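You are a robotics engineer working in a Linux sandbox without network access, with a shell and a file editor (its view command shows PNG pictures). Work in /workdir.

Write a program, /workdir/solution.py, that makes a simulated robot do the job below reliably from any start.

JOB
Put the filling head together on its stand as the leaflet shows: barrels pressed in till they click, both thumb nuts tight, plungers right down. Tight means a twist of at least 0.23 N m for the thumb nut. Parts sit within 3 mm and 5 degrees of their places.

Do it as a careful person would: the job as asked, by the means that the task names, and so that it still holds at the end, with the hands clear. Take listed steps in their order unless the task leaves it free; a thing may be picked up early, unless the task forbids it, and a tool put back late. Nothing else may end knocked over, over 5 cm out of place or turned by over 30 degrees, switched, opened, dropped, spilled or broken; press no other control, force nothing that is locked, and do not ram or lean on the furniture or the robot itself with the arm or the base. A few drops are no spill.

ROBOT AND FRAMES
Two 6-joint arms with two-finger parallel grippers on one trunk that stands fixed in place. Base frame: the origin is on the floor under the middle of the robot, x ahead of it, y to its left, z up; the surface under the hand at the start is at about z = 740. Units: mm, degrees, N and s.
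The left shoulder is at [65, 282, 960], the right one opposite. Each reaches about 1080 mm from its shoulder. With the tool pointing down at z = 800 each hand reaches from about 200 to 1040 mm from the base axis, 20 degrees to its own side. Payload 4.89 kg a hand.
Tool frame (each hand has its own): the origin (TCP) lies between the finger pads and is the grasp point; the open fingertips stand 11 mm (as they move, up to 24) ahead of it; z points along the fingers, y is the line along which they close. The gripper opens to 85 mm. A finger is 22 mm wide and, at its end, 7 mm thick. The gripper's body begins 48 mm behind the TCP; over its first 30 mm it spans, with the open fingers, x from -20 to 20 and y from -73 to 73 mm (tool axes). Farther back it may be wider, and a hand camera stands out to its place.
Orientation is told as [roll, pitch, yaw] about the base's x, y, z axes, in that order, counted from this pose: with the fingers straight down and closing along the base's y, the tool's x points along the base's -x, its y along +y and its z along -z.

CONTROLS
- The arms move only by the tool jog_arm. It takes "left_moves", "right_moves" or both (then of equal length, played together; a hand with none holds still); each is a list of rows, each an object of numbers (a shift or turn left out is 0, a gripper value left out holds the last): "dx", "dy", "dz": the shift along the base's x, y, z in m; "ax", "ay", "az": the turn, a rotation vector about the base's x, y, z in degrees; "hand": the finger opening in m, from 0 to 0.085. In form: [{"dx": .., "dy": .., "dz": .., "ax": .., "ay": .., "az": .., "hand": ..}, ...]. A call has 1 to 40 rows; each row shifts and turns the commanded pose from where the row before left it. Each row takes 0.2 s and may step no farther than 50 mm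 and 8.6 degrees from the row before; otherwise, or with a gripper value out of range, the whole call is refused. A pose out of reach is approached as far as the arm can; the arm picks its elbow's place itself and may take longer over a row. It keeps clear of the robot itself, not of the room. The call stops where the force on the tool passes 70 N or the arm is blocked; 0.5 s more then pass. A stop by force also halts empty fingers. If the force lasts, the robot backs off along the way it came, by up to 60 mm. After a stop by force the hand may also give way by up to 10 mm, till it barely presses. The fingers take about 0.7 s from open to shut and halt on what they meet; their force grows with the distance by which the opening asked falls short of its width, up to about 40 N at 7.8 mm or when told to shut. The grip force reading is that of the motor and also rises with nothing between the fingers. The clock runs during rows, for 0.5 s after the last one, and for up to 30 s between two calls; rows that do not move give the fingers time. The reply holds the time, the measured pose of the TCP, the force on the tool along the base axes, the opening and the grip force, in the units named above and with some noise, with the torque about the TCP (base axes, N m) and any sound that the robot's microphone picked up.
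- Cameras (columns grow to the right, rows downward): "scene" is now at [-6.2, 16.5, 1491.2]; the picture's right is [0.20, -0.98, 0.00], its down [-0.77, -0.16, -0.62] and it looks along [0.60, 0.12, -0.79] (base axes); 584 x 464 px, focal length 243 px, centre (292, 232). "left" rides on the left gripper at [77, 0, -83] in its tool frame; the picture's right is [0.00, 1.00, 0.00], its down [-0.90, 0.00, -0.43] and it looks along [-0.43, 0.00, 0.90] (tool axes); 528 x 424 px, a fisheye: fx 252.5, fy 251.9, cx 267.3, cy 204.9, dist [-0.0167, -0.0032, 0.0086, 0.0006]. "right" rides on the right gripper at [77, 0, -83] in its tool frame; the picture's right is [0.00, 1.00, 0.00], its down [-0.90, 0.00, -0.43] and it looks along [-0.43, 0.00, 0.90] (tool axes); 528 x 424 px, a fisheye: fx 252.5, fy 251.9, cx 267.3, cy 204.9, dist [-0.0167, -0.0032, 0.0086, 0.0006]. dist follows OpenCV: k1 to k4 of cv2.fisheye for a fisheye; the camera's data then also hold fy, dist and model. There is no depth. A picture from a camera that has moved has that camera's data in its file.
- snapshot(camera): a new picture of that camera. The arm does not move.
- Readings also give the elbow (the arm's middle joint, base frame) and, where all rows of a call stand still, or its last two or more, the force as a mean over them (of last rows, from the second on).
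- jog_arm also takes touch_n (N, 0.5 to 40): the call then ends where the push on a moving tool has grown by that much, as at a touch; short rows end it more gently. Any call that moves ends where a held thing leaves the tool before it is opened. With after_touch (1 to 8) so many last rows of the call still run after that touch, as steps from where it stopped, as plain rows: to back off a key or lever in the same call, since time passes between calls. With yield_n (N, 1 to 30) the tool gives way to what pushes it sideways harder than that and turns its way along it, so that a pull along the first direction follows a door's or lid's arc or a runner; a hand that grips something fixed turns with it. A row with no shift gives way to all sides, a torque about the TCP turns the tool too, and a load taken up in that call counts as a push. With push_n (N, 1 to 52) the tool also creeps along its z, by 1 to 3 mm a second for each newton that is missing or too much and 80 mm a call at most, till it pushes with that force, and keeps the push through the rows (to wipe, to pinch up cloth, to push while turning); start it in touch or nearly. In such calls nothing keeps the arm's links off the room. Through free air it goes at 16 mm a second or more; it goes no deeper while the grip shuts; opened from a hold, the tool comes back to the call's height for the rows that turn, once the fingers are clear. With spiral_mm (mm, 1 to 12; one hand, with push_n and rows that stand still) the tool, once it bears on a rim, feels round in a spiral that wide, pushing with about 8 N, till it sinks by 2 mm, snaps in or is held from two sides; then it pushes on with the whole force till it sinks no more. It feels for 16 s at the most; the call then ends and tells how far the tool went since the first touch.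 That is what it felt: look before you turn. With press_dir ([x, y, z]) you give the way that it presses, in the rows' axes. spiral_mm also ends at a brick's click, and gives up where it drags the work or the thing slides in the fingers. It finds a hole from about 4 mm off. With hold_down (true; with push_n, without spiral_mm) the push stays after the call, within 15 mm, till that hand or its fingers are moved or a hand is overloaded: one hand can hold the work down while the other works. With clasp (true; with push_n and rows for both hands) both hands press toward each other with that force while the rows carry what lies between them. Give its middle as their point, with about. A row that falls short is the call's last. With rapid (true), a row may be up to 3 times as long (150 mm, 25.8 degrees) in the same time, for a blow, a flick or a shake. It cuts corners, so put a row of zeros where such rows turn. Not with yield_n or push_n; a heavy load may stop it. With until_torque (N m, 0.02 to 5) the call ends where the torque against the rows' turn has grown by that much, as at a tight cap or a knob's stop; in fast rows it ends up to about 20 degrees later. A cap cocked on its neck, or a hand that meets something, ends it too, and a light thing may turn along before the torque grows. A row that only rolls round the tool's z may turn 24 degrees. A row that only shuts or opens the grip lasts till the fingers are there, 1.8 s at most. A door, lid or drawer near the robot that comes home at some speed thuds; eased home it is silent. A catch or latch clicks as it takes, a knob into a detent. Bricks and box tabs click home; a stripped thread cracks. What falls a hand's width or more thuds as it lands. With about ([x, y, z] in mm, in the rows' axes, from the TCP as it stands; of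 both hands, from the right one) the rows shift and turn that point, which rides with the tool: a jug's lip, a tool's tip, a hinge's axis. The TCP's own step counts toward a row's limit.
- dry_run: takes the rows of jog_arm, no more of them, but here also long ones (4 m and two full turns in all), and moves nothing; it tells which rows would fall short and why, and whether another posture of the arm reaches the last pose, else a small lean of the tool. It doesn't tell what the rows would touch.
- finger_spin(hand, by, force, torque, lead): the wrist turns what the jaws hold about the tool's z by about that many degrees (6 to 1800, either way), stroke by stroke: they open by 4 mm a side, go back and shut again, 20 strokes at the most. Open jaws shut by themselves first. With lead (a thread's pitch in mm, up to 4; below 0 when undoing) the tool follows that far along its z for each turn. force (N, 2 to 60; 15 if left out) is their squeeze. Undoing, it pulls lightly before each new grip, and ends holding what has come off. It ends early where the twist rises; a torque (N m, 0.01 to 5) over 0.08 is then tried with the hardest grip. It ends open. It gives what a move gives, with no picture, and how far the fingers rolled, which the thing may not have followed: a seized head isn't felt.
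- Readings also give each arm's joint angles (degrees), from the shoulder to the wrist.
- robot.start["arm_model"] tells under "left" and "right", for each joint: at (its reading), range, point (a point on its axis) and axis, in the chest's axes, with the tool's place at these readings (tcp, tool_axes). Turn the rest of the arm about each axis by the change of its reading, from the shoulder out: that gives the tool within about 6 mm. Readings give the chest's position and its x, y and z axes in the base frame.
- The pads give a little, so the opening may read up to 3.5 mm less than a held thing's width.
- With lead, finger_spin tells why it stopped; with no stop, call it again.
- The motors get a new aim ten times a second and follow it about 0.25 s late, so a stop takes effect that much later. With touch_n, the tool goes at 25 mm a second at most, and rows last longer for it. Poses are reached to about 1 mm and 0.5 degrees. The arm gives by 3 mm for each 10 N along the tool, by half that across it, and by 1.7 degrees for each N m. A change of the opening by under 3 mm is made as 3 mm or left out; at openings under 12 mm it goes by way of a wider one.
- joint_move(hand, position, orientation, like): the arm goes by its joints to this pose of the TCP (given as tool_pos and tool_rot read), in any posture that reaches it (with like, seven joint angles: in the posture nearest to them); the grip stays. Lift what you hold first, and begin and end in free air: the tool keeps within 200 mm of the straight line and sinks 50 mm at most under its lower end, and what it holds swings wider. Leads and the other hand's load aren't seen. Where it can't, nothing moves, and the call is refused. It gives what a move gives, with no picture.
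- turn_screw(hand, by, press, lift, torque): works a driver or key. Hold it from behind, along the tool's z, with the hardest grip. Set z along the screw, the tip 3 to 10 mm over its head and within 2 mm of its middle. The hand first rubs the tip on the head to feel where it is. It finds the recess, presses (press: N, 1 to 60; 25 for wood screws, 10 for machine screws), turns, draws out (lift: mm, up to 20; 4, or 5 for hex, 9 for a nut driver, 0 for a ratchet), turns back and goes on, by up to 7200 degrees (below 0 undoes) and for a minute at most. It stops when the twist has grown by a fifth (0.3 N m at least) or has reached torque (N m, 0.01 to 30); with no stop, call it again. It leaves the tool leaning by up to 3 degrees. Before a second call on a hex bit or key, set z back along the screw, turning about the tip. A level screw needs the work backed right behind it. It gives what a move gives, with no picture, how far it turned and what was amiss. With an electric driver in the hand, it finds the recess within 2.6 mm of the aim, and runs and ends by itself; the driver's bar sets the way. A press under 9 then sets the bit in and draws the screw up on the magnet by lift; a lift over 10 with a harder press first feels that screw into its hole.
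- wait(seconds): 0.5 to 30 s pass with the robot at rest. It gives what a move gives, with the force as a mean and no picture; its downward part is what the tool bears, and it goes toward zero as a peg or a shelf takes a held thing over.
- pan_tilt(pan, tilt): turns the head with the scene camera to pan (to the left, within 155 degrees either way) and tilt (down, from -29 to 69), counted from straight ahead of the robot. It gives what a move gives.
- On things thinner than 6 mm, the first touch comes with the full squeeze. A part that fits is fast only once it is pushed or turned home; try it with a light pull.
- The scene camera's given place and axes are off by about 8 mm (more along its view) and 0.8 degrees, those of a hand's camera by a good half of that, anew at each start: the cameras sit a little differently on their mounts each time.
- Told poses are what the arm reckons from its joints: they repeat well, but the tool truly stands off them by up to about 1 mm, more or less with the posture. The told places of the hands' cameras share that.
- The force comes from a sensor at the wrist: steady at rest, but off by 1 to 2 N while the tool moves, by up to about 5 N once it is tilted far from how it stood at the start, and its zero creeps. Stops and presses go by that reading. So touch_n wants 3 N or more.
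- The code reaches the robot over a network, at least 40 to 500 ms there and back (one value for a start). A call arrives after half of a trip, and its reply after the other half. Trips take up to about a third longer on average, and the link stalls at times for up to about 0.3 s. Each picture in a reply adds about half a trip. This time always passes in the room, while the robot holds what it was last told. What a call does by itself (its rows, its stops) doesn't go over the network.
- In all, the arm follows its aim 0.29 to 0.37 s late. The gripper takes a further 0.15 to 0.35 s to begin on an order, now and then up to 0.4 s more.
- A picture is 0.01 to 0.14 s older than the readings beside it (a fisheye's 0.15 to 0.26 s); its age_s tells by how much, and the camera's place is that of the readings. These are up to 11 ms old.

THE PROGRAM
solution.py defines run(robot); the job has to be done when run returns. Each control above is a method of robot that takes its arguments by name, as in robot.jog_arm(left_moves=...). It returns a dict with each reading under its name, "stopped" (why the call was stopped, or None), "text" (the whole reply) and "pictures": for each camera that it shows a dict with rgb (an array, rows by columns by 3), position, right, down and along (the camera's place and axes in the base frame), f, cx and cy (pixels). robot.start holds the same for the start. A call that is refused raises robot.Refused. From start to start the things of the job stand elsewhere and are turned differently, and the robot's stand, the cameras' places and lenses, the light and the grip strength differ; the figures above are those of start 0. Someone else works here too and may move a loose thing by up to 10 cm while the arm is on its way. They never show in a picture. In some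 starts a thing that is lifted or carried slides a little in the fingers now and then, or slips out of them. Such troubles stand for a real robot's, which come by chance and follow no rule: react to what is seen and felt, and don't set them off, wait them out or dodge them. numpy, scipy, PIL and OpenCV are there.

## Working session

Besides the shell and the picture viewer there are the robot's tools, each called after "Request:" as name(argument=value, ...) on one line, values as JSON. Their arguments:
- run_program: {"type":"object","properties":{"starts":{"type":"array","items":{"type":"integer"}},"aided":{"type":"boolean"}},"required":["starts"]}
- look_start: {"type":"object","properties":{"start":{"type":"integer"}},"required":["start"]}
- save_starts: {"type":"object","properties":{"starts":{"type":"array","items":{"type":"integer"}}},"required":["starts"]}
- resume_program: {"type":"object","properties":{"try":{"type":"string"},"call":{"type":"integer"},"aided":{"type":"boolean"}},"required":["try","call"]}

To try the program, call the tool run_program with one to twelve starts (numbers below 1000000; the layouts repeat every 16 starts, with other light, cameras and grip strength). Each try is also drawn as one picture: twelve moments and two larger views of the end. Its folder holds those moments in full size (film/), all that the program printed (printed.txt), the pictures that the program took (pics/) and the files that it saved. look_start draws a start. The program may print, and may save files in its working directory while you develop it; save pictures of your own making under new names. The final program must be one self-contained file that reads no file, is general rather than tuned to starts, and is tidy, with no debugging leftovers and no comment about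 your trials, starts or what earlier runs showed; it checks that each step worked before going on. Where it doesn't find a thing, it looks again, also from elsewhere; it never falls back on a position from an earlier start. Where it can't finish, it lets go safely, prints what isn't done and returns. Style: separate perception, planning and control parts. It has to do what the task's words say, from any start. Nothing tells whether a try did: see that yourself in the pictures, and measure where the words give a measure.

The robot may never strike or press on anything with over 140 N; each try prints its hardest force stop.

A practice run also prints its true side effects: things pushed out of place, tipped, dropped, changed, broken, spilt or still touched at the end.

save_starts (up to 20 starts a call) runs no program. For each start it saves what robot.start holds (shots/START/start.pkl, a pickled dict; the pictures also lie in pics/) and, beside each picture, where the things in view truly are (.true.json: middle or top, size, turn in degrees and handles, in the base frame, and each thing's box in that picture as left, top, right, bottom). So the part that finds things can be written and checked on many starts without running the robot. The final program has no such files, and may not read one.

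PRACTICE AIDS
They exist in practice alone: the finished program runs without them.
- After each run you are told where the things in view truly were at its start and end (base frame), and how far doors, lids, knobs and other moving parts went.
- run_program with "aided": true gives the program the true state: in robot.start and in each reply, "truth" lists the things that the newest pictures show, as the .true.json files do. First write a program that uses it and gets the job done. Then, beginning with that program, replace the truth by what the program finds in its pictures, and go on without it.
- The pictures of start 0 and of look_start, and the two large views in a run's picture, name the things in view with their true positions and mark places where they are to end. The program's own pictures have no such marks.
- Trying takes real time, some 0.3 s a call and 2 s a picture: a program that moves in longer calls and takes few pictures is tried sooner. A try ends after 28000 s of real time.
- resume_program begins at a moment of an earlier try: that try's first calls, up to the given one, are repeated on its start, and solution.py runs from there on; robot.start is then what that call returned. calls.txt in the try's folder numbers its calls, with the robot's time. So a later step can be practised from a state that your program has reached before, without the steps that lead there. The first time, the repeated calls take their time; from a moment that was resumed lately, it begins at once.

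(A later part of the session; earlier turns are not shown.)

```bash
        """Looks whether the part sits in its seat, and enters it there if so."""
        kind, seat = part.kind, self.scene.seat(part.kind, index)
        views = [hand.look()]
        for more in (0, 2):
            views += self.look_round(kind, seat, more, [part])
            fit = fit_upright(Evidence(kind, views, self.scene.solids([part])), seat, kind.entry)
            if fit.sound and norm(fit.pose.p - seat.p) < 2 and done:
                part.pose, part.seat = seat, index
                return
        print(f"The {kind.name} isn't home yet.")
        if fit.sound:
            part.pose = fit.pose
        else:
            self.find_again(part)

    def advance(self, kind):
        """One move toward filling the next seat of this kind."""
        if not self.scene.loose(kind):
            self.search(kind)
        parts = self.scene.loose(kind)
        if not parts:
            raise Mishap(f"no {kind.name} is to be found")
        begun = [part for part in parts if self.seat_of(part) is not None]
        index = self.seat_of(begun[0]) if begun else self.scene.open_seats(kind)[0]
        seat = self.scene.seat(kind, index)
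        plan = self.planner.next_pick(begun[:1] or parts, seat)
        if not plan:
            self.find_again(parts[0])
            raise Mishap(f"no {kind.name} can be gripped")
        pick, direct = plan
        if not self.grasp(pick):
            return
        if not (begun and direct):
            self.lift(pick)
        if direct:
            self.fit(pick.hand, index)
        else:
            self.lay_out(pick.hand, seat if pick.part.kind is kind else None)

    def recover(self, mishap):
        """Frees the hands after a mishap, and finds what they lost."""
        for hand in self.hands:
            part = hand.part
            if part and isinstance(mishap, Dropped):
                hand.part = None
                hand.jog(4 * STILL)
                self.withdraw(hand)
                self.find_again(part)
            elif hand is self.planner.active:
                self.withdraw(hand)
                if part:
                    self.lay_out(hand)

    def assemble(self):
        self.survey()
        for kind in KINDS:
            mishap = None
            for _ in range(8 + 4 * len(kind.seats)):
                try:
                    if mishap:
                        self.recover(mishap)
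                    mishap = None
                    if self.scene.open_seats(kind):
                        self.advance(kind)
                except Mishap as new:
                    print(f"Mishap: {new}.")
                    mishap = new
            if self.scene.open_seats(kind):
                return

    def finish(self):
        """Lets go, clears the hands and prints what isn't done."""
        for hand in self.hands if self.planner else []:
            try:
                self.withdraw(hand)
                self.travel(hand, hand.park)
            except Mishap as mishap:
                print(f"Mishap: {mishap}.")
        fitted = [(part.kind, part.seat) for part in self.scene.parts] if self.scene else []
        undone = [f"{kind.name} {index + 1}" for kind in KINDS for index in range(len(kind.seats))
                  if (kind, index) not in fitted]
        print("Not done: " + ", ".join(undone) + "." if undone else "The filling head is put together.")


def run(robot):
    job = Job(robot)
    try:
        job.assemble()
    except Mishap as mishap:
        print(f"Mishap: {mishap}.")
    finally:
        job.finish()
E
cat > dev/rec.py <<'E'


# ---- development recorder (not part of the final program)
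import pickle, time, traceback
LOG=open('log.txt','w'); CALLS=[]; TRUTH=[[]]; CUR=[None]
def log(*a): print(*a,file=LOG,flush=True)
_print=print
def fmt(v,n=1): return '['+' '.join(f'{x:.{n}f}' for x in v)+']'
class Rec:
    def __init__(s,r): s._r=r; s.start=r.start; s.Refused=r.Refused; s.n=0
    def __getattr__(s,name):
        def f(**kw):
            s.n+=1; rep=getattr(s._r,name)(**kw); small=dict(rep)
            if rep.get('pictures'): small['pictures']={k:{**p,'rgb':cv2.imencode('.png',np.asarray(p['rgb']))[1].tobytes()} for k,p in rep['pictures'].items()}
            CALLS.append((name,kw,small)); TRUTH[0]=rep.get('truth') or TRUTH[0]
            if name=='snapshot': log(f'  #{s.n} snap',kw['camera']); return rep
            h=kw.get('hand') or ('left' if 'left_moves' in kw else 'right'); rows=kw.get(h+'_moves',[])
            opt={k:v for k,v in kw.items() if not k.endswith('_moves')}
            extra=[l for l in rep['text'].split('\n') if not l.startswith(('left','right','chest','head','clock','stopped'))]
            log(f"  #{s.n} t{rep['clock']:.0f} {h[0]} {name[:3]} {len(rows)} {opt or ''} {fmt(rep[h+'_tool_pos'])} F{fmt(rep[h+'_ft_force'],0)} w{rep[h+'_width']}",(rep['stopped'] or '')[:200],extra or '')
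            return rep
        return f
NAMES={'nozzle':'filling nozzle','barrel':'dosing barrel','guide plate':'guide plate','thumb nut':'thumb nut','plunger':'dosing plunger'}
def vs_truth(kind,pose):
    T=[t for t in TRUTH[0] if t['name']==NAMES[kind.name]]
    if not T: return ''
    t=min(T,key=lambda t:norm(pose.p-t['centre'])); a=angle(pose.axis,Z)
    return f"err{fmt(pose.p-t['centre'])} tilt {a:.1f}/{t['tilt']}"
def spy(name,show):
    old=globals()[name]
    def new(*a,**k):
        t=time.process_time(); r=old(*a,**k); log(name,show(r,*a),f'({time.process_time()-t:.1f}s)')
        if name in('fit_again','fit_held','fit_upright','find_parts','calibrate'):
            J=CUR[0]; CALLS.append(('note',name,dict(parts=[(p.kind.name,p.pose.p,p.pose.R,p.seat) for p in J.scene.parts],which=[i for i,p in enumerate(J.scene.parts) if p is a[0]],station=(J.scene.station.p,J.scene.station.R),
              cams={h.side:(h.camera.mount.p,h.camera.mount.R,h.camera.arm_error) for h in J.hands},surround=[(s.pose.p,s.pose.R,s.half) for s in J.scene.surroundings],result=(r.pose.p,r.pose.R) if isinstance(r,Fit) else None)))
        return r
    globals()[name]=new
def showfit(r,kind,before): return f"{kind.name} m{r.match:.2f} s{r.share:.2f} moved{fmt(r.pose.p-before.p)} {angle(r.pose.axis,before.axis):.1f}deg {vs_truth(kind,r.pose)}"
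spy('fit_again',lambda r,p,*a:showfit(r,p.kind,p.pose))
spy('fit_held',lambda r,p,*a:showfit(r,p.kind,p.pose))
spy('fit_upright',lambda r,e,pose,rise:showfit(r,e.kind,pose))
spy('find_parts',lambda r,k,sc,*a:k.name+' '+'; '.join(fmt(sc.station.to_local(p.pose.p),0)+f'{angle(p.pose.axis,Z):.0f}' for p in r))
spy('calibrate',lambda r,*a:f'{fmt(r[0].p)} yaw {bearing(r[0].R[:,0]):.2f} q{r[1]:.2f} '+' '.join(fmt(h.camera.arm_error) for h in CUR[0].hands))
def spym(cls,name,show):
    old=getattr(cls,name)
    def new(s,*a,**k):
        t=time.process_time(); r=old(s,*a,**k); log(name,show(r,*a),f'({time.process_time()-t:.1f}s)'); return r
    setattr(cls,name,new)
spym(Planner,'next_pick',lambda r,*a:r and f"=== {r[0].part.kind.name} {r[0].hand.side} direct={r[1]} at{fmt(CUR[0].scene.station.to_local(r[0].part.pose.p),0)} slant{angle(r[0].grip.tool.axis,-Z):.0f} w{r[0].grip.width} open{r[0].opening} lean{angle(r[0].tool.axis,-Z):.0f} camz{r[0].grip.tool.R[2,0]:.1f} lift{len(r[0].lift)}")
spym(Planner,'laying_out',lambda r,*a:r and fmt(CUR[0].scene.station.to_local(r.tool.p),0))
spym(Job,'line_up',lambda r,*a:r and f'short{r.short} az{bearing(r.tool.axis):.0f}')
spym(Job,'lower',lambda r,hand,seat,short:f'{r} part-seat {fmt(hand.part.pose.p-seat.p)}')
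def print(*a,**k):
    _print(*a,**k)
    if 'file' not in k: _print('!!!',*a,file=LOG,flush=True)
_run=run; _init=Job.__init__
def __init(s,r): CUR[0]=s; _init(s,r)
Job.__init__=__init
def run(robot):
    t=time.time()
    try: _run(Rec(robot))
    except BaseException: print(traceback.format_exc()[-1200:])
    finally:
        log('real',round(time.time()-t),'cpu',round(time.process_time()))
        pickle.dump(dict(start=robot.start,calls=CALLS),open('calls.pkl','wb'))
E
python3 - <<'E'
import re
s=open('/workdir/dev/t_parts.py').read()
s='''from lib import *
for i in map(int,sys.argv[2:]):
    s,cams,V0,V,T,st=calibrated(i,eval(sys.argv[1])); t=time.time(); V=V0+V
    sc=Scene(st); find_surroundings(sc,V); t1=time.time(); line=f'{i}:'
    for k in (PLATE,PLUNGER,NOZZLE,BARREL,NUT):
        n=len(k.seats); ps=find_parts(k,sc,V,n+(k not in(PLATE,PLUNGER))); sc.parts+=ps[:n]
        def err(pose):
            tt=min([t for t in T if t['name']==NAME[k.name]],key=lambda t:norm(pose.p-t['centre'])); e=pose.p-st.p+true_station(i).p-tt['centre']
            a=angle(pose.axis,Z); return e,(min(abs(a-tt['tilt']),abs(180-a-tt['tilt'])) if k in(BARREL,NUT) else abs(a-tt['tilt']))
        E=[err(p.pose) for p in ps[:n]]
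        line+=f" {k.name[:2]}{max([norm(e) for e,a in E],default=0):.1f}/{max([a for e,a in E],default=0):.0f}"+(' MISSING' if len(ps)<n else ' EXTRA' if len(ps)>n else '')
    t2=time.time(); find_clutter(sc,V)
    print(line,'t',round(t2-t1),flush=True)
    for p in sc.parts: p.kind=p.kind.name
    pickle.dump(sc,open(f'tmp/scene{i}.pkl','wb'))
'''
open('/workdir/dev/t_parts.py','w').write(s)
E
dev/par.sh dev/t_parts.py "range(7)"
```

```text
0: gu0.3/1 pl0.7/1 no0.6/1 ba0.7/3 th0.6/0 t 32
1: gu0.4/1 pl0.6/0 no0.5/2 ba3.0/1 th0.8/0 t 30
2: gu1.0/1 pl1.6/1 no0.5/1 ba1.0/1 th1.3/0 t 23
3: gu0.6/2 pl1.4/1 no0.5/0 ba1.0/1 th1.7/0 t 50
4: gu0.4/1 pl0.9/1 no1.0/1 ba0.7/1 th0.7/0 t 33
5: gu0.6/1 pl0.7/0 no0.7/1 ba1.9/0 th1.1/0 t 35
6: gu0.2/1 pl0.6/0 no0.8/1 ba0.8/0 th0.5/0 t 56
7: gu0.5/1 pl0.7/0 no0.6/0 ba1.0/0 th0.9/0 t 38
8: gu0.8/1 pl0.8/1 no1.0/0 ba1.6/0 th0.9/0 t 29
9: gu0.7/2 pl1.0/1 no0.9/1 ba1.8/2 th1.1/0 t 34
10: gu0.5/2 pl0.5/0 no1.0/1 ba0.6/0 th0.5/0 t 38
11: gu0.5/1 pl0.5/0 no1.0/1 ba1.1/0 th0.8/0 t 42
12: gu1.1/1 pl0.7/0 no1.0/1 ba1.6/0 th0.6/0 t 30
13: gu0.7/1 pl0.6/0 no1.1/1 ba1.0/1 th0.9/0 t 26
14: gu0.2/1 pl0.9/0 no0.9/1 ba0.7/0 th0.9/0 t 48
15: gu0.5/2 pl0.3/0 no0.8/0 ba0.7/0 th0.8/0 t 46
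```

```bash
cd /workdir; ls; wc -l src/*.py dev/*.py
```

```text
dev
pics
runs
shots
solution.py
src
start0
tmp
   239 src/a_math.py
   163 src/b_models.py
   202 src/c_camera.py
   171 src/d_station.py
   218 src/e_parts.py
    92 src/k_arm.py
   157 src/l_space.py
   271 src/m_grips.py
   127 src/n_hand.py
   378 src/o_job.py
    27 dev/base0.py
     7 dev/build.py
    27 dev/collect.py
     6 dev/ed.py
    58 dev/exp_base.py
   108 dev/fitgeo.py
    12 dev/gr.py
    55 dev/lib.py
    15 dev/mont.py
    25 dev/ortho.py
     6 dev/pk.py
    65 dev/rec.py
     7 dev/t_cal.py
     6 dev/t_coarse.py
    15 dev/t_parts.py
    20 dev/t_plan.py
    77 dev/tri.py
    11 dev/v_bad.py
    12 dev/v_crops.py
     4 dev/v_survey.py
  2581 total
```

```bash
cd /workdir; cat src/a_*.py src/b_*.py src/c_*.py
```

```text
"""Puts the filling head together on its stand: nozzles, barrels, guide plate, thumb nuts, plungers.

The file runs from geometry and models through perception and planning to control and the job itself.
Lengths are in mm and angles in degrees, in the robot's base frame unless a name says otherwise.
"""
import heapq
from collections import namedtuple
from functools import cached_property, lru_cache
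from itertools import product

import cv2
import numpy as np
from scipy.spatial.transform import Rotation

# ======================================================================================================
# Geometry
# ======================================================================================================

X, Y, Z = np.eye(3)
TOOL_DOWN = np.diag([-1.0, 1.0, -1.0])


def norm(v):
    return np.sqrt(np.sum(np.square(v), axis=-1))


def unit(v):
    v = np.asarray(v, float)
    return v / (norm(v)[..., None] + 1e-12)


def cross(a, b):
    return np.array([a[1] * b[2] - a[2] * b[1], a[2] * b[0] - a[0] * b[2], a[0] * b[1] - a[1] * b[0]])


def turn(rotation_vector):
    return cv2.Rodrigues(np.radians(np.asarray(rotation_vector, float)))[0]


def rotvec(matrix):
    return Rotation.from_matrix(matrix).as_rotvec(degrees=True)


def heading(deg):
    return np.array([np.cos(np.radians(deg)), np.sin(np.radians(deg)), 0.0])


def bearing(v):
    return float(np.degrees(np.arctan2(v[1], v[0])))


def angle(a, b):
    return float(np.degrees(np.arctan2(norm(cross(a, b)), np.dot(a, b))))


def angle_about(a, b, axis):
    return float(np.degrees(np.arctan2(cross(a, b) @ axis, a @ b - (a @ axis) * (b @ axis))))


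def wrap(deg):
    return (deg + 180.0) % 360.0 - 180.0


def swing(a, b):
    """The shortest rotation that takes direction a to direction b."""
    axis = cross(a, b)
    return turn((unit(axis) if norm(axis) > 1e-9 else axes_along(a)[:, 0]) * angle(a, b))


def axes_from(z, y):
    """Right-handed axes (as columns) with this z and, as nearly as can be, this y."""
    z = unit(z)
    x = unit(cross(y, z))
    return np.column_stack([x, cross(z, x), z])


def axes_along(z):
    return axes_from(z, Y if abs(unit(z)[1]) < 0.8 else X)


def spread(half, spacing):
    """Evenly spaced values that fill the span from -half to half, about so far apart."""
    count = max(1, int(round(2 * half / spacing)))
    return ((np.arange(count) + 0.5) / count * 2 - 1) * half


def grid(*values):
    return np.stack(np.meshgrid(*values, indexing="ij"), axis=-1).reshape(-1, len(values))


class Pose:
    """A rigid placement: position p, and axes as the columns of R."""

    def __init__(self, p=(0, 0, 0), R=None):
        self.p = np.array(p, float)
        self.R = np.eye(3) if R is None else np.array(R, float)

    def __mul__(self, other):
        return Pose(self.p + self.R @ other.p, self.R @ other.R)

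    def inverse(self):
        return Pose(-self.R.T @ self.p, self.R.T)

    def to_world(self, points):
        return np.asarray(points, float) @ self.R.T + self.p

    def to_local(self, points):
        return (np.asarray(points, float) - self.p) @ self.R

    def shifted(self, shift):
        return Pose(self.p + shift, self.R)

    def nudged(self, step):
        """Moved by step[:3] and turned by step[3:], both in its own axes."""
        return self * Pose(step[:3], turn(step[3:6]))

    @property
    def axis(self):
        return self.R[:, 2]


class Solid:
    """A convex body about its middle; half holds its half sizes along its own axes."""

    def __init__(self, pose, half):
        self.pose, self.half = pose, np.array(half, float)

    def moved(self, pose):
        return type(self)(pose * self.pose, self.half)

    def grown(self, margin):
        return type(self)(self.pose, self.half + margin)

    @cached_property
    def corners(self):
        return self.pose.to_world(grid(*[(-1, 1)] * 3) * self.half)

    def distance(self, points):
        """From each point to the surface; below zero inside."""
        excess = self._excess(self.pose.to_local(points))
        return norm(np.maximum(excess, 0)) + np.minimum(excess.max(axis=-1), 0)

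    def entry(self, eye, rays):
        """How many lengths of each ray lie between the eye and the body; infinite where it misses."""
        near, far = self._span(self.pose.to_local(eye), rays @ self.pose.R + 1e-12)
        return np.where((near < far) & (far > 0), near, np.inf)

    def edges(self, eye, spacing):
        """Points on its edges and outline as seen from the eye, and the edges' directions there."""
        points, tangents = self._edges(self.pose.to_local(eye), spacing)
        return self.pose.to_world(points), tangents @ self.pose.R.T


class Box(Solid):
    def _excess(self, points):
        return np.abs(points) - self.half

    def _span(self, eye, rays):
        a, b = (-self.half - eye) / rays, (self.half - eye) / rays
        return np.minimum(a, b).max(axis=-1), np.maximum(a, b).min(axis=-1)

    def _edges(self, eye, spacing):
        lines = [grid(*[spread(h, spacing) if k == along else (-h, h) for k, h in enumerate(self.half)])
                 for along in range(3)]
        return np.vstack(lines), np.repeat(np.eye(3), [len(line) for line in lines], axis=0)

    def skin(self, spacing):
        points = grid(*[np.linspace(-h, h, int(np.ceil(2 * h / spacing)) + 1) for h in self.half])
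        return self.pose.to_world(points[self._excess(points).max(axis=1) > -1e-6])


class Cylinder(Solid):
    def _excess(self, points):
        return np.stack([norm(points[..., :2]) - self.half[0], np.abs(points[..., 2]) - self.half[2]], axis=-1)

    def _span(self, eye, rays):
        radius, _, length = self.half
        (x, y, z), (dx, dy, dz) = np.moveaxis(eye, -1, 0), np.moveaxis(rays, -1, 0)
        a, b = dx * dx + dy * dy, dx * x + dy * y
        root = np.sqrt(np.maximum(b * b - a * (x * x + y * y - radius ** 2), 0))
        low, high = (-length - z) / dz, (length - z) / dz
        return (np.maximum((-b - root) / a, np.minimum(low, high)),
                np.minimum((-b + root) / a, np.maximum(low, high)))

    def _ring(self, spacing):
        phase = np.radians(spread(180, min(45, np.degrees(spacing / self.half[0]))))
        return np.column_stack([np.cos(phase), np.sin(phase), 0 * phase])

    def _edges(self, eye, spacing):
        radius, _, length = self.half
        ring, heights = self._ring(spacing), np.outer(spread(length, spacing), Z)
        aside = np.degrees(np.arccos(min(1.0, radius / (norm(eye[:2]) + 1e-9))))
        rims = [radius * ring + end * length * Z for end in (-1, 1)]
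        flanks = [heights + radius * heading(bearing(eye) + side * aside) for side in (-1, 1)]
        return np.vstack(rims + flanks), np.vstack([np.cross(Z, ring)] * 2 + [np.tile(Z, (2 * len(heights), 1))])

    def skin(self, spacing):
        radius, _, length = self.half
        heights = np.linspace(-length, length, int(np.ceil(2 * length / spacing)) + 1)
        wall = [radius * self._ring(spacing) + z * Z for z in heights]
        caps = [r * self._ring(spacing * radius / r) + z * Z
                for r in np.arange(radius - spacing, 1, -spacing) for z in (-length, length)]
        return self.pose.to_world(np.vstack(wall + caps))


def block(x, y, half_x, half_y, bottom, top):
    return Box(Pose([x, y, (bottom + top) / 2]), [half_x, half_y, (top - bottom) / 2])


def post(x, y, radius, bottom, top):
    return Cylinder(Pose([x, y, (bottom + top) / 2]), [radius, radius, (top - bottom) / 2])


def placed(solids, pose):
    return [solid.moved(pose) for solid in solids]


def unhidden(points, eye, solids):
    """Which points the eye sees past the solids; one that lies on a solid's surface counts as seen."""
    rays = points - eye
    limit = 1 - 0.6 / norm(rays)
    seen = np.ones(len(points), bool)
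    for solid in solids:
        seen &= solid.grown(-0.05).entry(eye, rays) > limit
    return seen


def robust_step(residuals, values, prior, spreads, scale):
    """Improves the values of a nearly linear least-squares problem that has outliers and a Gaussian prior."""
    errors = residuals(values)
    slopes = np.column_stack([(residuals(values + 0.01 * e) - errors) / 0.01 for e in np.eye(len(values))])
    stiffness, step = (scale / np.asarray(spreads, float)) ** 2, np.zeros(len(values))
    for width in scale * np.array([4, 3, 2, 1.5, 1, 1, 1, 1]):
        weighted = slopes / (1 + ((errors + slopes @ step) / width) ** 2)[:, None]
        step = np.linalg.solve(weighted.T @ slopes + np.diag(stiffness),
                               -weighted.T @ errors - stiffness * (values - prior))
    return values + step


# ======================================================================================================
# Models: the station, the parts and the gripper
# ======================================================================================================

TABLE_HEIGHT = 740.0

# The station's frame stands on the table under the middle hole of the shelf, with x to the rear.
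HOLE_YS = (0, -42, 42)
STUD_YS = (-94, 94)
SHELF_TOP, POST_TOP, STUD_TOP = 72, 140, 164
PLATE_REST = Pose([-120, 0, 20])
PEGS = [np.array([10, 215 + y, 4]) for y in (-44, 0, 44)]
PLUNGER_SLOTS = [np.array([10, -215 + y, 6]) for y in (-44, 0, 44)]

Fixture = namedtuple("Fixture", "solids holes")
STAND = Fixture(
    [block(0, 0, 45, 112, 0, 10), block(0, 0, 20, 84, 62, SHELF_TOP)]
    + [block(0, y, 12, 10, 10, POST_TOP) for y in STUD_YS] + [post(0, y, 4, POST_TOP, STUD_TOP) for y in STUD_YS],
    [post(0, y, 6.7, SHELF_TOP, SHELF_TOP) for y in HOLE_YS])
NOZZLE_RACK = Fixture([block(-80, 215, 18, 78, 0, 3), block(-80, 215, 16, 62, 3, 46)],
                      [post(-80, 215 + y, 6.5, 46, 46) for y in (-44, 0, 44)])
PEG_PLATE = Fixture([block(10, 215, 18, 78, 0, 4)] + [post(x, y, 7.6, z, 18) for x, y, z in PEGS], [])
PLUNGER_RACK = Fixture([block(10, -215, 18, 78, 0, 3), block(10, -215, 16, 62, 3, 26)],
                       [post(x, y, 8.6, 26, 26) for x, y, _ in PLUNGER_SLOTS])
LANDMARKS = [STAND, NOZZLE_RACK, PEG_PLATE, PLUNGER_RACK]
FIXED_SOLIDS = ([solid for fixture in LANDMARKS for solid in fixture.solids]
                + [block(0, 0, 25, 64, 10, 16), block(-120, 0, 22, 95, 0, 3)]
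                + [block(-120, y, 18, 5, 3, 16) for y in (-66, 66)])

LEAFLET_HALF_WIDTH, LEAFLET_HALF_DEPTH, LEAFLET_HEIGHT = 210, 96.5, 265


def leaflet_solids():
    """The two leaves of a tent card that stands about its frame's origin and faces along -x."""
    lean = np.degrees(np.arctan2(LEAFLET_HALF_DEPTH, LEAFLET_HEIGHT))
    half = [1, LEAFLET_HALF_WIDTH, np.hypot(LEAFLET_HALF_DEPTH, LEAFLET_HEIGHT) / 2]
    return [Box(Pose([side * (LEAFLET_HALF_DEPTH / 2 - 1), 0, LEAFLET_HEIGHT / 2], turn(-side * lean * Y)), half)
            for side in (-1, 1)]


class Kind:
    """A kind of part. Its frame lies at its middle, with z up as it sits in the filling head.

    solids: the first is the body that is gripped; so many as painted tells have the kind's colour.
    tilts: those of its axis in which it can rest on a table, the most usual first.
    seats: its places in the station's frame; entry: how far over its seat it first meets a rim.
    """

    def __init__(self, name, solids, painted, tilts, seats, entry, holes=()):
        self.name, self.solids, self.painted, self.holes = name, solids, solids[:painted], list(holes)
        self.tilts, self.seats, self.entry = tilts, [np.array(seat, float) for seat in seats], entry
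        self.body = solids[0]
        self.round, self.reversible = isinstance(self.body, Cylinder), len(solids) == 1
        self.width, self.size = 2 * self.body.half[0], self.body.half.max()
        self.grain = self.body.half.prod() ** (1 / 3) / 6
        self.skin = np.vstack([solid.skin(5) for solid in solids])
        self.blob = np.average([solid.pose.p for solid in self.painted], axis=0,
                               weights=[solid.half[0] * solid.half[2] for solid in self.painted])

    def height(self, axes):
        """How far its middle stands above its lowest point."""
        return -(self.skin @ axes[2]).min()


NOZZLE = Kind("nozzle", [post(0, 0, 14, 11, 27), post(0, 0, 6, 1, 11), post(0, 0, 3.5, -3, 1), post(0, 0, 1.5, -27, -3)],
              3, (89.5, 72, 180), [(0, y, 61) for y in HOLE_YS], 38)
BARREL = Kind("barrel", [post(0, 0, 11, -40, 40)], 1, (90, 0), [(0, y, 118) for y in HOLE_YS], 10)
PLATE = Kind("guide plate", [block(0, 0, 18, 108, -4, 4)], 1, (0,), [(0, 0, POST_TOP + 4)], 24,
             [post(0, y, 12, 4, 4) for y in HOLE_YS])
NUT = Kind("thumb nut", [post(0, 0, 14, -8.5, 8.5)], 1, (0, 90), [(0, y, POST_TOP + 16.5) for y in STUD_YS], 16,
           [post(0, 0, 4, 8.5, 8.5)])
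PLUNGER = Kind("plunger", [post(0, 0, 11, 43, 57), post(0, 0, 3, -47, 43), post(0, 0, 8, 4, 11), post(0, 0, 8, -57, -47)],
               1, (88.3,), [(0, y, 135) for y in HOLE_YS], 80)
KINDS = [NOZZLE, BARREL, PLATE, NUT, PLUNGER]
RACKED = {BARREL: [peg + 40 * Z for peg in PEGS], PLATE: [PLATE_REST.p],
          PLUNGER: [slot + 57 * Z for slot in PLUNGER_SLOTS]}


class Part:
    """One part: where it is believed to be, and the number of the seat in which it is fitted."""

    def __init__(self, kind, pose):
        self.kind, self.pose, self.seat = kind, pose, None

    @property
    def solids(self):
        return placed(self.kind.solids, self.pose)


class Scene:
    """All that is known to stand on the table."""

    def __init__(self, station):
        self.station = station
        self.fixtures = placed(FIXED_SOLIDS, station)
        self.surroundings, self.clutter, self.parts = [], [], []
        self.bounds = np.array([[-400, -560], [380, 560]], float)

    @property
    def table(self):
        return self.station.p[2]

    def seat(self, kind, index):
        return self.station * Pose(kind.seats[index])

    def open_seats(self, kind):
        """The seats of this kind that are empty, if the parts that go in before it are all fitted."""
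        fitted = [(part.kind, part.seat) for part in self.parts]
        ready = all((earlier, index) in fitted for earlier in KINDS[:KINDS.index(kind)] for index in range(len(earlier.seats)))
        return [index for index in range(len(kind.seats)) if ready and (kind, index) not in fitted]

    def loose(self, kind):
        return [part for part in self.parts if part.kind is kind and part.seat is None]

    def part_solids(self, without=()):
        return [solid for part in self.parts if part not in without for solid in part.solids]

    def solids(self, without=()):
        return self.fixtures + self.surroundings + self.part_solids(without)

    def obstacles(self, without=()):
        """The solids to keep clear of, with a wide berth for what is no part of the job."""
        clutter = [box for box in self.clutter if all(box.distance(part.pose.p) > 0 for part in self.parts)]
        return self.fixtures + [solid.grown(8) for solid in self.surroundings] + clutter + self.part_solids(without)


def bar(start, end, half_width, half_thickness):
    """A flat link between two points of the tool's y-z plane."""
    start, end = np.r_[0, start], np.r_[0, end]
    along = end - start
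    return Box(Pose((start + end) / 2, axes_from(along, cross(along, X))),
               [half_width, half_thickness, norm(along) / 2 + 4])


WIDEST = 85.0
PAD_HALF_WIDTH, PAD_LENGTH = 11.0, 37.5


def fingertip(opening):
    """How far the fingertips stand ahead of the TCP."""
    return np.sqrt(57.5 ** 2 - (min(opening, WIDEST) / 2 - 5.7) ** 2) - 33


@lru_cache(maxsize=None)
def finger_solids(opening):
    tip, gap = fingertip(opening), opening / 2
    elbow = np.interp(opening, [28, WIDEST], [59.5, 62]), np.interp(opening, [0, 28, WIDEST], [-63, -71, -87])
    solids = []
    for side in (-1, 1):
        inner, outer = (side * (gap + 7.5), tip - 44.5), (side * (gap + 25.5), tip - 51)
        solids += [block(0, side * (gap + 3.75), PAD_HALF_WIDTH, 3.75, tip - PAD_LENGTH, tip),
                   block(0, side * (gap + 10.5), 8, 3, tip - 42, tip - 6),
                   bar(inner, outer, 13.5, 6.5),
                   bar(outer, (side * elbow[0], elbow[1]), 13.5, 6.5),
                   bar(inner, (side * 13.2, -77.5), 19.5, 6.5)]
    return solids


PALM_SOLIDS = [block(0, 0, 20, 20, -80, -50), block(0, 0, 25, 36, -100, -64), post(0, 0, 38, -145, -92)]
MOUNTED_SOLIDS = [block(-43, 0, 12, 15, -120, -80), block(55, 0, 25, 16, -128, -102),
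                  Box(Pose([85, 0, -99], turn(-25.5 * Y)), [23, 23, 21])]


# ======================================================================================================
# Perception: cameras and colours
# ======================================================================================================

TABLE_COLOUR = np.array([0.235, 0.330, 0.435])


class Camera:
    """The fisheye camera on one hand: its lens, its place on the tool and its colour balance."""

    def __init__(self, picture, tool):
        self.size = picture["rgb"].shape[1::-1]
        self.focal = np.array([picture["f"], picture["fy"]])
        self.centre = np.array([picture["cx"], picture["cy"]])
        self.distortion = np.r_[np.asarray(picture["dist"])[::-1], 1]
        told = Pose(picture["position"], axes_from(picture["along"], picture["down"]))
        self.mount = tool.inverse() * told
        self.arm_error = np.zeros(3)
        self.gains = np.ones(3)
        offsets = (grid(*map(np.arange, self.size)) - self.centre) / self.focal
        angles = np.linspace(0, 1.5, 300)
        off_axis = np.interp(norm(offsets), angles * np.polyval(self.distortion, angles ** 2), angles)[:, None]
        rays = np.hstack([unit(offsets) * np.sin(off_axis), np.cos(off_axis)])
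        self.rays = rays.reshape(*self.size, 3).transpose(1, 0, 2)
        self.field = self.rays[..., 2] > np.cos(np.radians(58))

    def pixels(self, points):
        """Where points, given in the camera's axes, appear."""
        radius = norm(points[..., :2]) + 1e-9
        off_axis = np.arctan2(radius, points[..., 2])
        bent = off_axis * np.polyval(self.distortion, np.minimum(off_axis, 1.5) ** 2)
        return points[..., :2] * (bent / radius)[..., None] * self.focal + self.centre

    def depth_map(self, solids):
        """For each pixel the distance to the nearest of the solids, which are given in the camera's axes."""
        depth = np.full(self.field.shape, np.inf)
        for solid in solids:
            outline = self.pixels(solid.edges(np.zeros(3), max(solid.half.max() / 4, 3))[0])
            low = np.clip(outline.min(axis=0) - 12, 0, self.size).astype(int)
            high = np.clip(outline.max(axis=0) + 12, 0, self.size).astype(int)
            window = slice(low[1], high[1]), slice(low[0], high[0])
            depth[window] = np.minimum(depth[window], solid.entry(np.zeros(3), self.rays[window]))
        return depth


def ramp(value, low, high):
    return np.clip((value - low) / (high - low), 0, 1)


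def sample(image, pixels, how=cv2.INTER_LINEAR):
    """The image's values at the pixels; zero outside it."""
    flat = pixels.reshape(-1, 2).astype(np.float32)
    padded = np.resize(flat, (len(flat) // 1024 + 1, 1024, 2))
    values = cv2.remap(np.asarray(image, np.float32), padded, None, how).reshape(-1, *image.shape[2:])
    return values[:len(flat)].reshape(pixels.shape[:-1] + image.shape[2:])


class View:
    """One picture, with the pose of the tool and the opening of the fingers when it was taken."""

    def __init__(self, camera, picture, tool, opening):
        self.camera, self.tool, self.opening = camera, tool, opening
        self.rgb = np.asarray(picture["rgb"], np.float32)
        self._balance()
        self.rgb = cv2.GaussianBlur(self.rgb, (0, 0), 0.7)

    @property
    def pose(self):
        return self.tool.shifted(self.camera.arm_error) * self.camera.mount

    def project(self, points):
        return self.camera.pixels(self.pose.to_local(points))

    def _balance(self):
        """Takes the camera's colour cast out by the table's blue, where enough of that is in view."""
        rays = self.camera.rays[::4, ::4] @ self.pose.R.T
        colours = cv2.blur(self.rgb, (3, 3))[::4, ::4][rays[..., 2] < -0.4]
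        red, green, blue = colours.T
        colours = colours[(blue > 1.3 * red) & (blue > 1.1 * green) & (blue > 60) & (blue < 245)]
        if len(colours) > 1000:
            self.camera.gains = TABLE_COLOUR / np.median(colours / colours.sum(axis=1, keepdims=True), axis=0)
        self.rgb = self.rgb * self.camera.gains.astype(np.float32)

    def depth_map(self, solids):
        return self.camera.depth_map(placed(solids, self.pose.inverse()))

    def hand_solids(self, margin):
        return [solid.grown(margin) for solid in finger_solids(round(self.opening)) + PALM_SOLIDS[:2]]

    def clear_of_hand(self, margin):
        """Mask of the pixels that show the room, and not the gripper or the lens's rim."""
        solids = placed(self.hand_solids(margin), self.camera.mount.inverse())
        return self.camera.field & np.isinf(self.camera.depth_map(solids))

    @cached_property
    def hand_depth(self):
        """The distance to the gripper's own body for each pixel, and zero outside the lens's field."""
        depth = self.camera.depth_map(placed(self.hand_solids(0.5), self.camera.mount.inverse()))
        return np.where(self.camera.field, depth, 0).astype(np.float32)

    def colour(self, kind):
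        """For each pixel, from 0 to 1, how much it looks like that kind of part; with None, like the table."""
        total = self.rgb.sum(axis=2)
        red, green, blue = np.moveaxis(self.rgb / (total[..., None] + 20), 2, 0)
        if kind is NOZZLE:
            return ramp(green - blue, -0.04, 0.02) * ramp(green - red, 0.09, 0.15)
        if kind is BARREL:
            amber = (ramp(red - blue, 0.005, 0.035) * ramp(green - blue, 0.20, 0.15) * ramp(red - green, 0.16, 0.12)
                     * ramp(red - green, -0.015, 0.005))
            return cv2.morphologyEx(amber, cv2.MORPH_CLOSE, np.ones((5, 5)))
        if kind is NUT:
            brass = ramp(green - blue, 0.05, 0.11) * ramp(red - green, -0.12, -0.07) * ramp(red - green, 0.22, 0.17)
            glare, shade = ramp(total, 560, 620), ramp(blue - green, 0.06, 0.03) * ramp(total, 300, 240)
            return np.maximum(brass, 0.6 * np.maximum(glare, shade))
        if kind is PLUNGER:
            return ramp(red - green, 0.07, 0.14) * ramp(green - blue, 0.09, 0.05)
        if kind is PLATE:
            return ramp(green - red, 0.05, 0.03) * ramp(red - blue, 0.02, 0.0) * ramp(total, 480, 330)
        return ramp(blue - red, 0.06, 0.11) * ramp(blue - green, 0.0, 0.03) * ramp(green - red, 0.03, 0.05)


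class EdgeMatch:
    """Points on a model's edges, and where those edges are found in one view."""

    STEP = 0.25

    def __init__(self, view, points, tangents, usable):
        """The points are where the edges are expected; usable masks the pixels that may be searched."""
        self.view = view
        pixels = view.project(points)
        along = view.project(points + 0.5 * tangents) - pixels
        self.index = np.flatnonzero((sample(usable, pixels) > 0.99) & (norm(along) > 0.08))
        self.pixels = pixels[self.index]
        self.normals = unit(along[self.index]) @ [[0, 1], [-1, 0]]

    def keep(self, mask):
        self.index, self.pixels, self.normals = self.index[mask], self.pixels[mask], self.normals[mask]

    def _contrast(self, reach):
        offsets = np.arange(-reach - 0.5, reach + 0.6, self.STEP)
        line = sample(self.view.rgb, self.pixels[:, None] + offsets[:, None] * self.normals[:, None], cv2.INTER_CUBIC)
        return offsets[2:-2], norm(line[:, 4:] - line[:, :-4])

    def slide(self, reach):
        """Shifts all points together to where they lie on the most edges."""
        offsets, contrast = self._contrast(1.5 * reach)
        shifts = grid(*[np.arange(-reach, reach + 0.1, 0.75)] * 2)
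        columns = np.round((self.normals @ shifts.T - offsets[0]) / self.STEP).astype(int)
        support = np.take_along_axis(np.sqrt(np.minimum(contrast, 60)), columns, axis=1)
        self.pixels = self.pixels + shifts[support.sum(axis=0).argmax()]

    def snap(self, reach, least=10):
        """Moves each point across its edge onto the nearest strong step in the picture, or drops it."""
        offsets, contrast = self._contrast(reach)
        before, middle, after = contrast[:, :-2], contrast[:, 1:-1], contrast[:, 2:]
        merit = middle * (middle > after) * (middle >= before) * np.exp(-0.5 * (offsets[1:-1] / reach) ** 2)
        best = np.arange(len(merit)), merit.argmax(axis=1)
        fine = (before[best] - after[best]) / (before[best] - 2 * middle[best] + after[best] - 1e-6) / 2
        self.pixels = self.pixels + (offsets[best[1] + 1] + self.STEP * fine)[:, None] * self.normals
        self.keep(merit[best] > least)

    def errors(self, points, pose):
        """In pixels across the edges, for these model points seen by the camera at this pose."""
        shown = self.view.camera.pixels(pose.to_local(points[self.index]))
        return np.sum((shown - self.pixels) * self.normals, axis=1)


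def visible_edges(solids, eye, hiders, spacing):
    points, tangents = map(np.vstack, zip(*[solid.edges(eye, spacing) for solid in solids]))
    seen = unhidden(points, eye, hiders)
    return points[seen], tangents[seen]


def fit_edges(solids, pose, views, hiders, spreads, reaches, spacing, marks=(), pivot=None):
    """Refines the pose of a body (solids, and flat marks on them, in its own frame) on its edges.

    The spreads tell how far it may be off, in shifts along and turns about the axes of pivot.
    Returns the pose and the share of the expected edges that are found in their places.
    """
    pivot = pivot or pose
    offset, values, share = pivot.inverse() * pose, np.zeros(6), 0.0

    def residuals(trial):
        to_body = (pivot.nudged(trial) * offset).inverse()
        return np.concatenate([match.errors(points, to_body * match.view.pose) for match, points in found])

    for reach in reaches:
        found, expected = [], 10
        for view in views:
            points, tangents = visible_edges(solids + list(marks), pose.to_local(view.pose.p), solids, spacing)
            shown = pose.to_world(points)
            seen = unhidden(shown, view.pose.p, hiders)
            seen &= sample(view.hand_depth, view.project(shown), cv2.INTER_NEAREST) > norm(shown - view.pose.p)
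            match = EdgeMatch(view, shown[seen], tangents[seen] @ pose.R.T, view.camera.field)
            if len(match.index) > 5:
                expected += len(match.index)
                match.snap(reach)
                found.append((match, points[seen]))
        if found:
            values = robust_step(residuals, values, 0, spreads, 0.4 + reach / 8)
            pose, share = pivot.nudged(values) * offset, np.exp(-(residuals(values) / 0.8) ** 2).sum() / expected
    return pose, share
```

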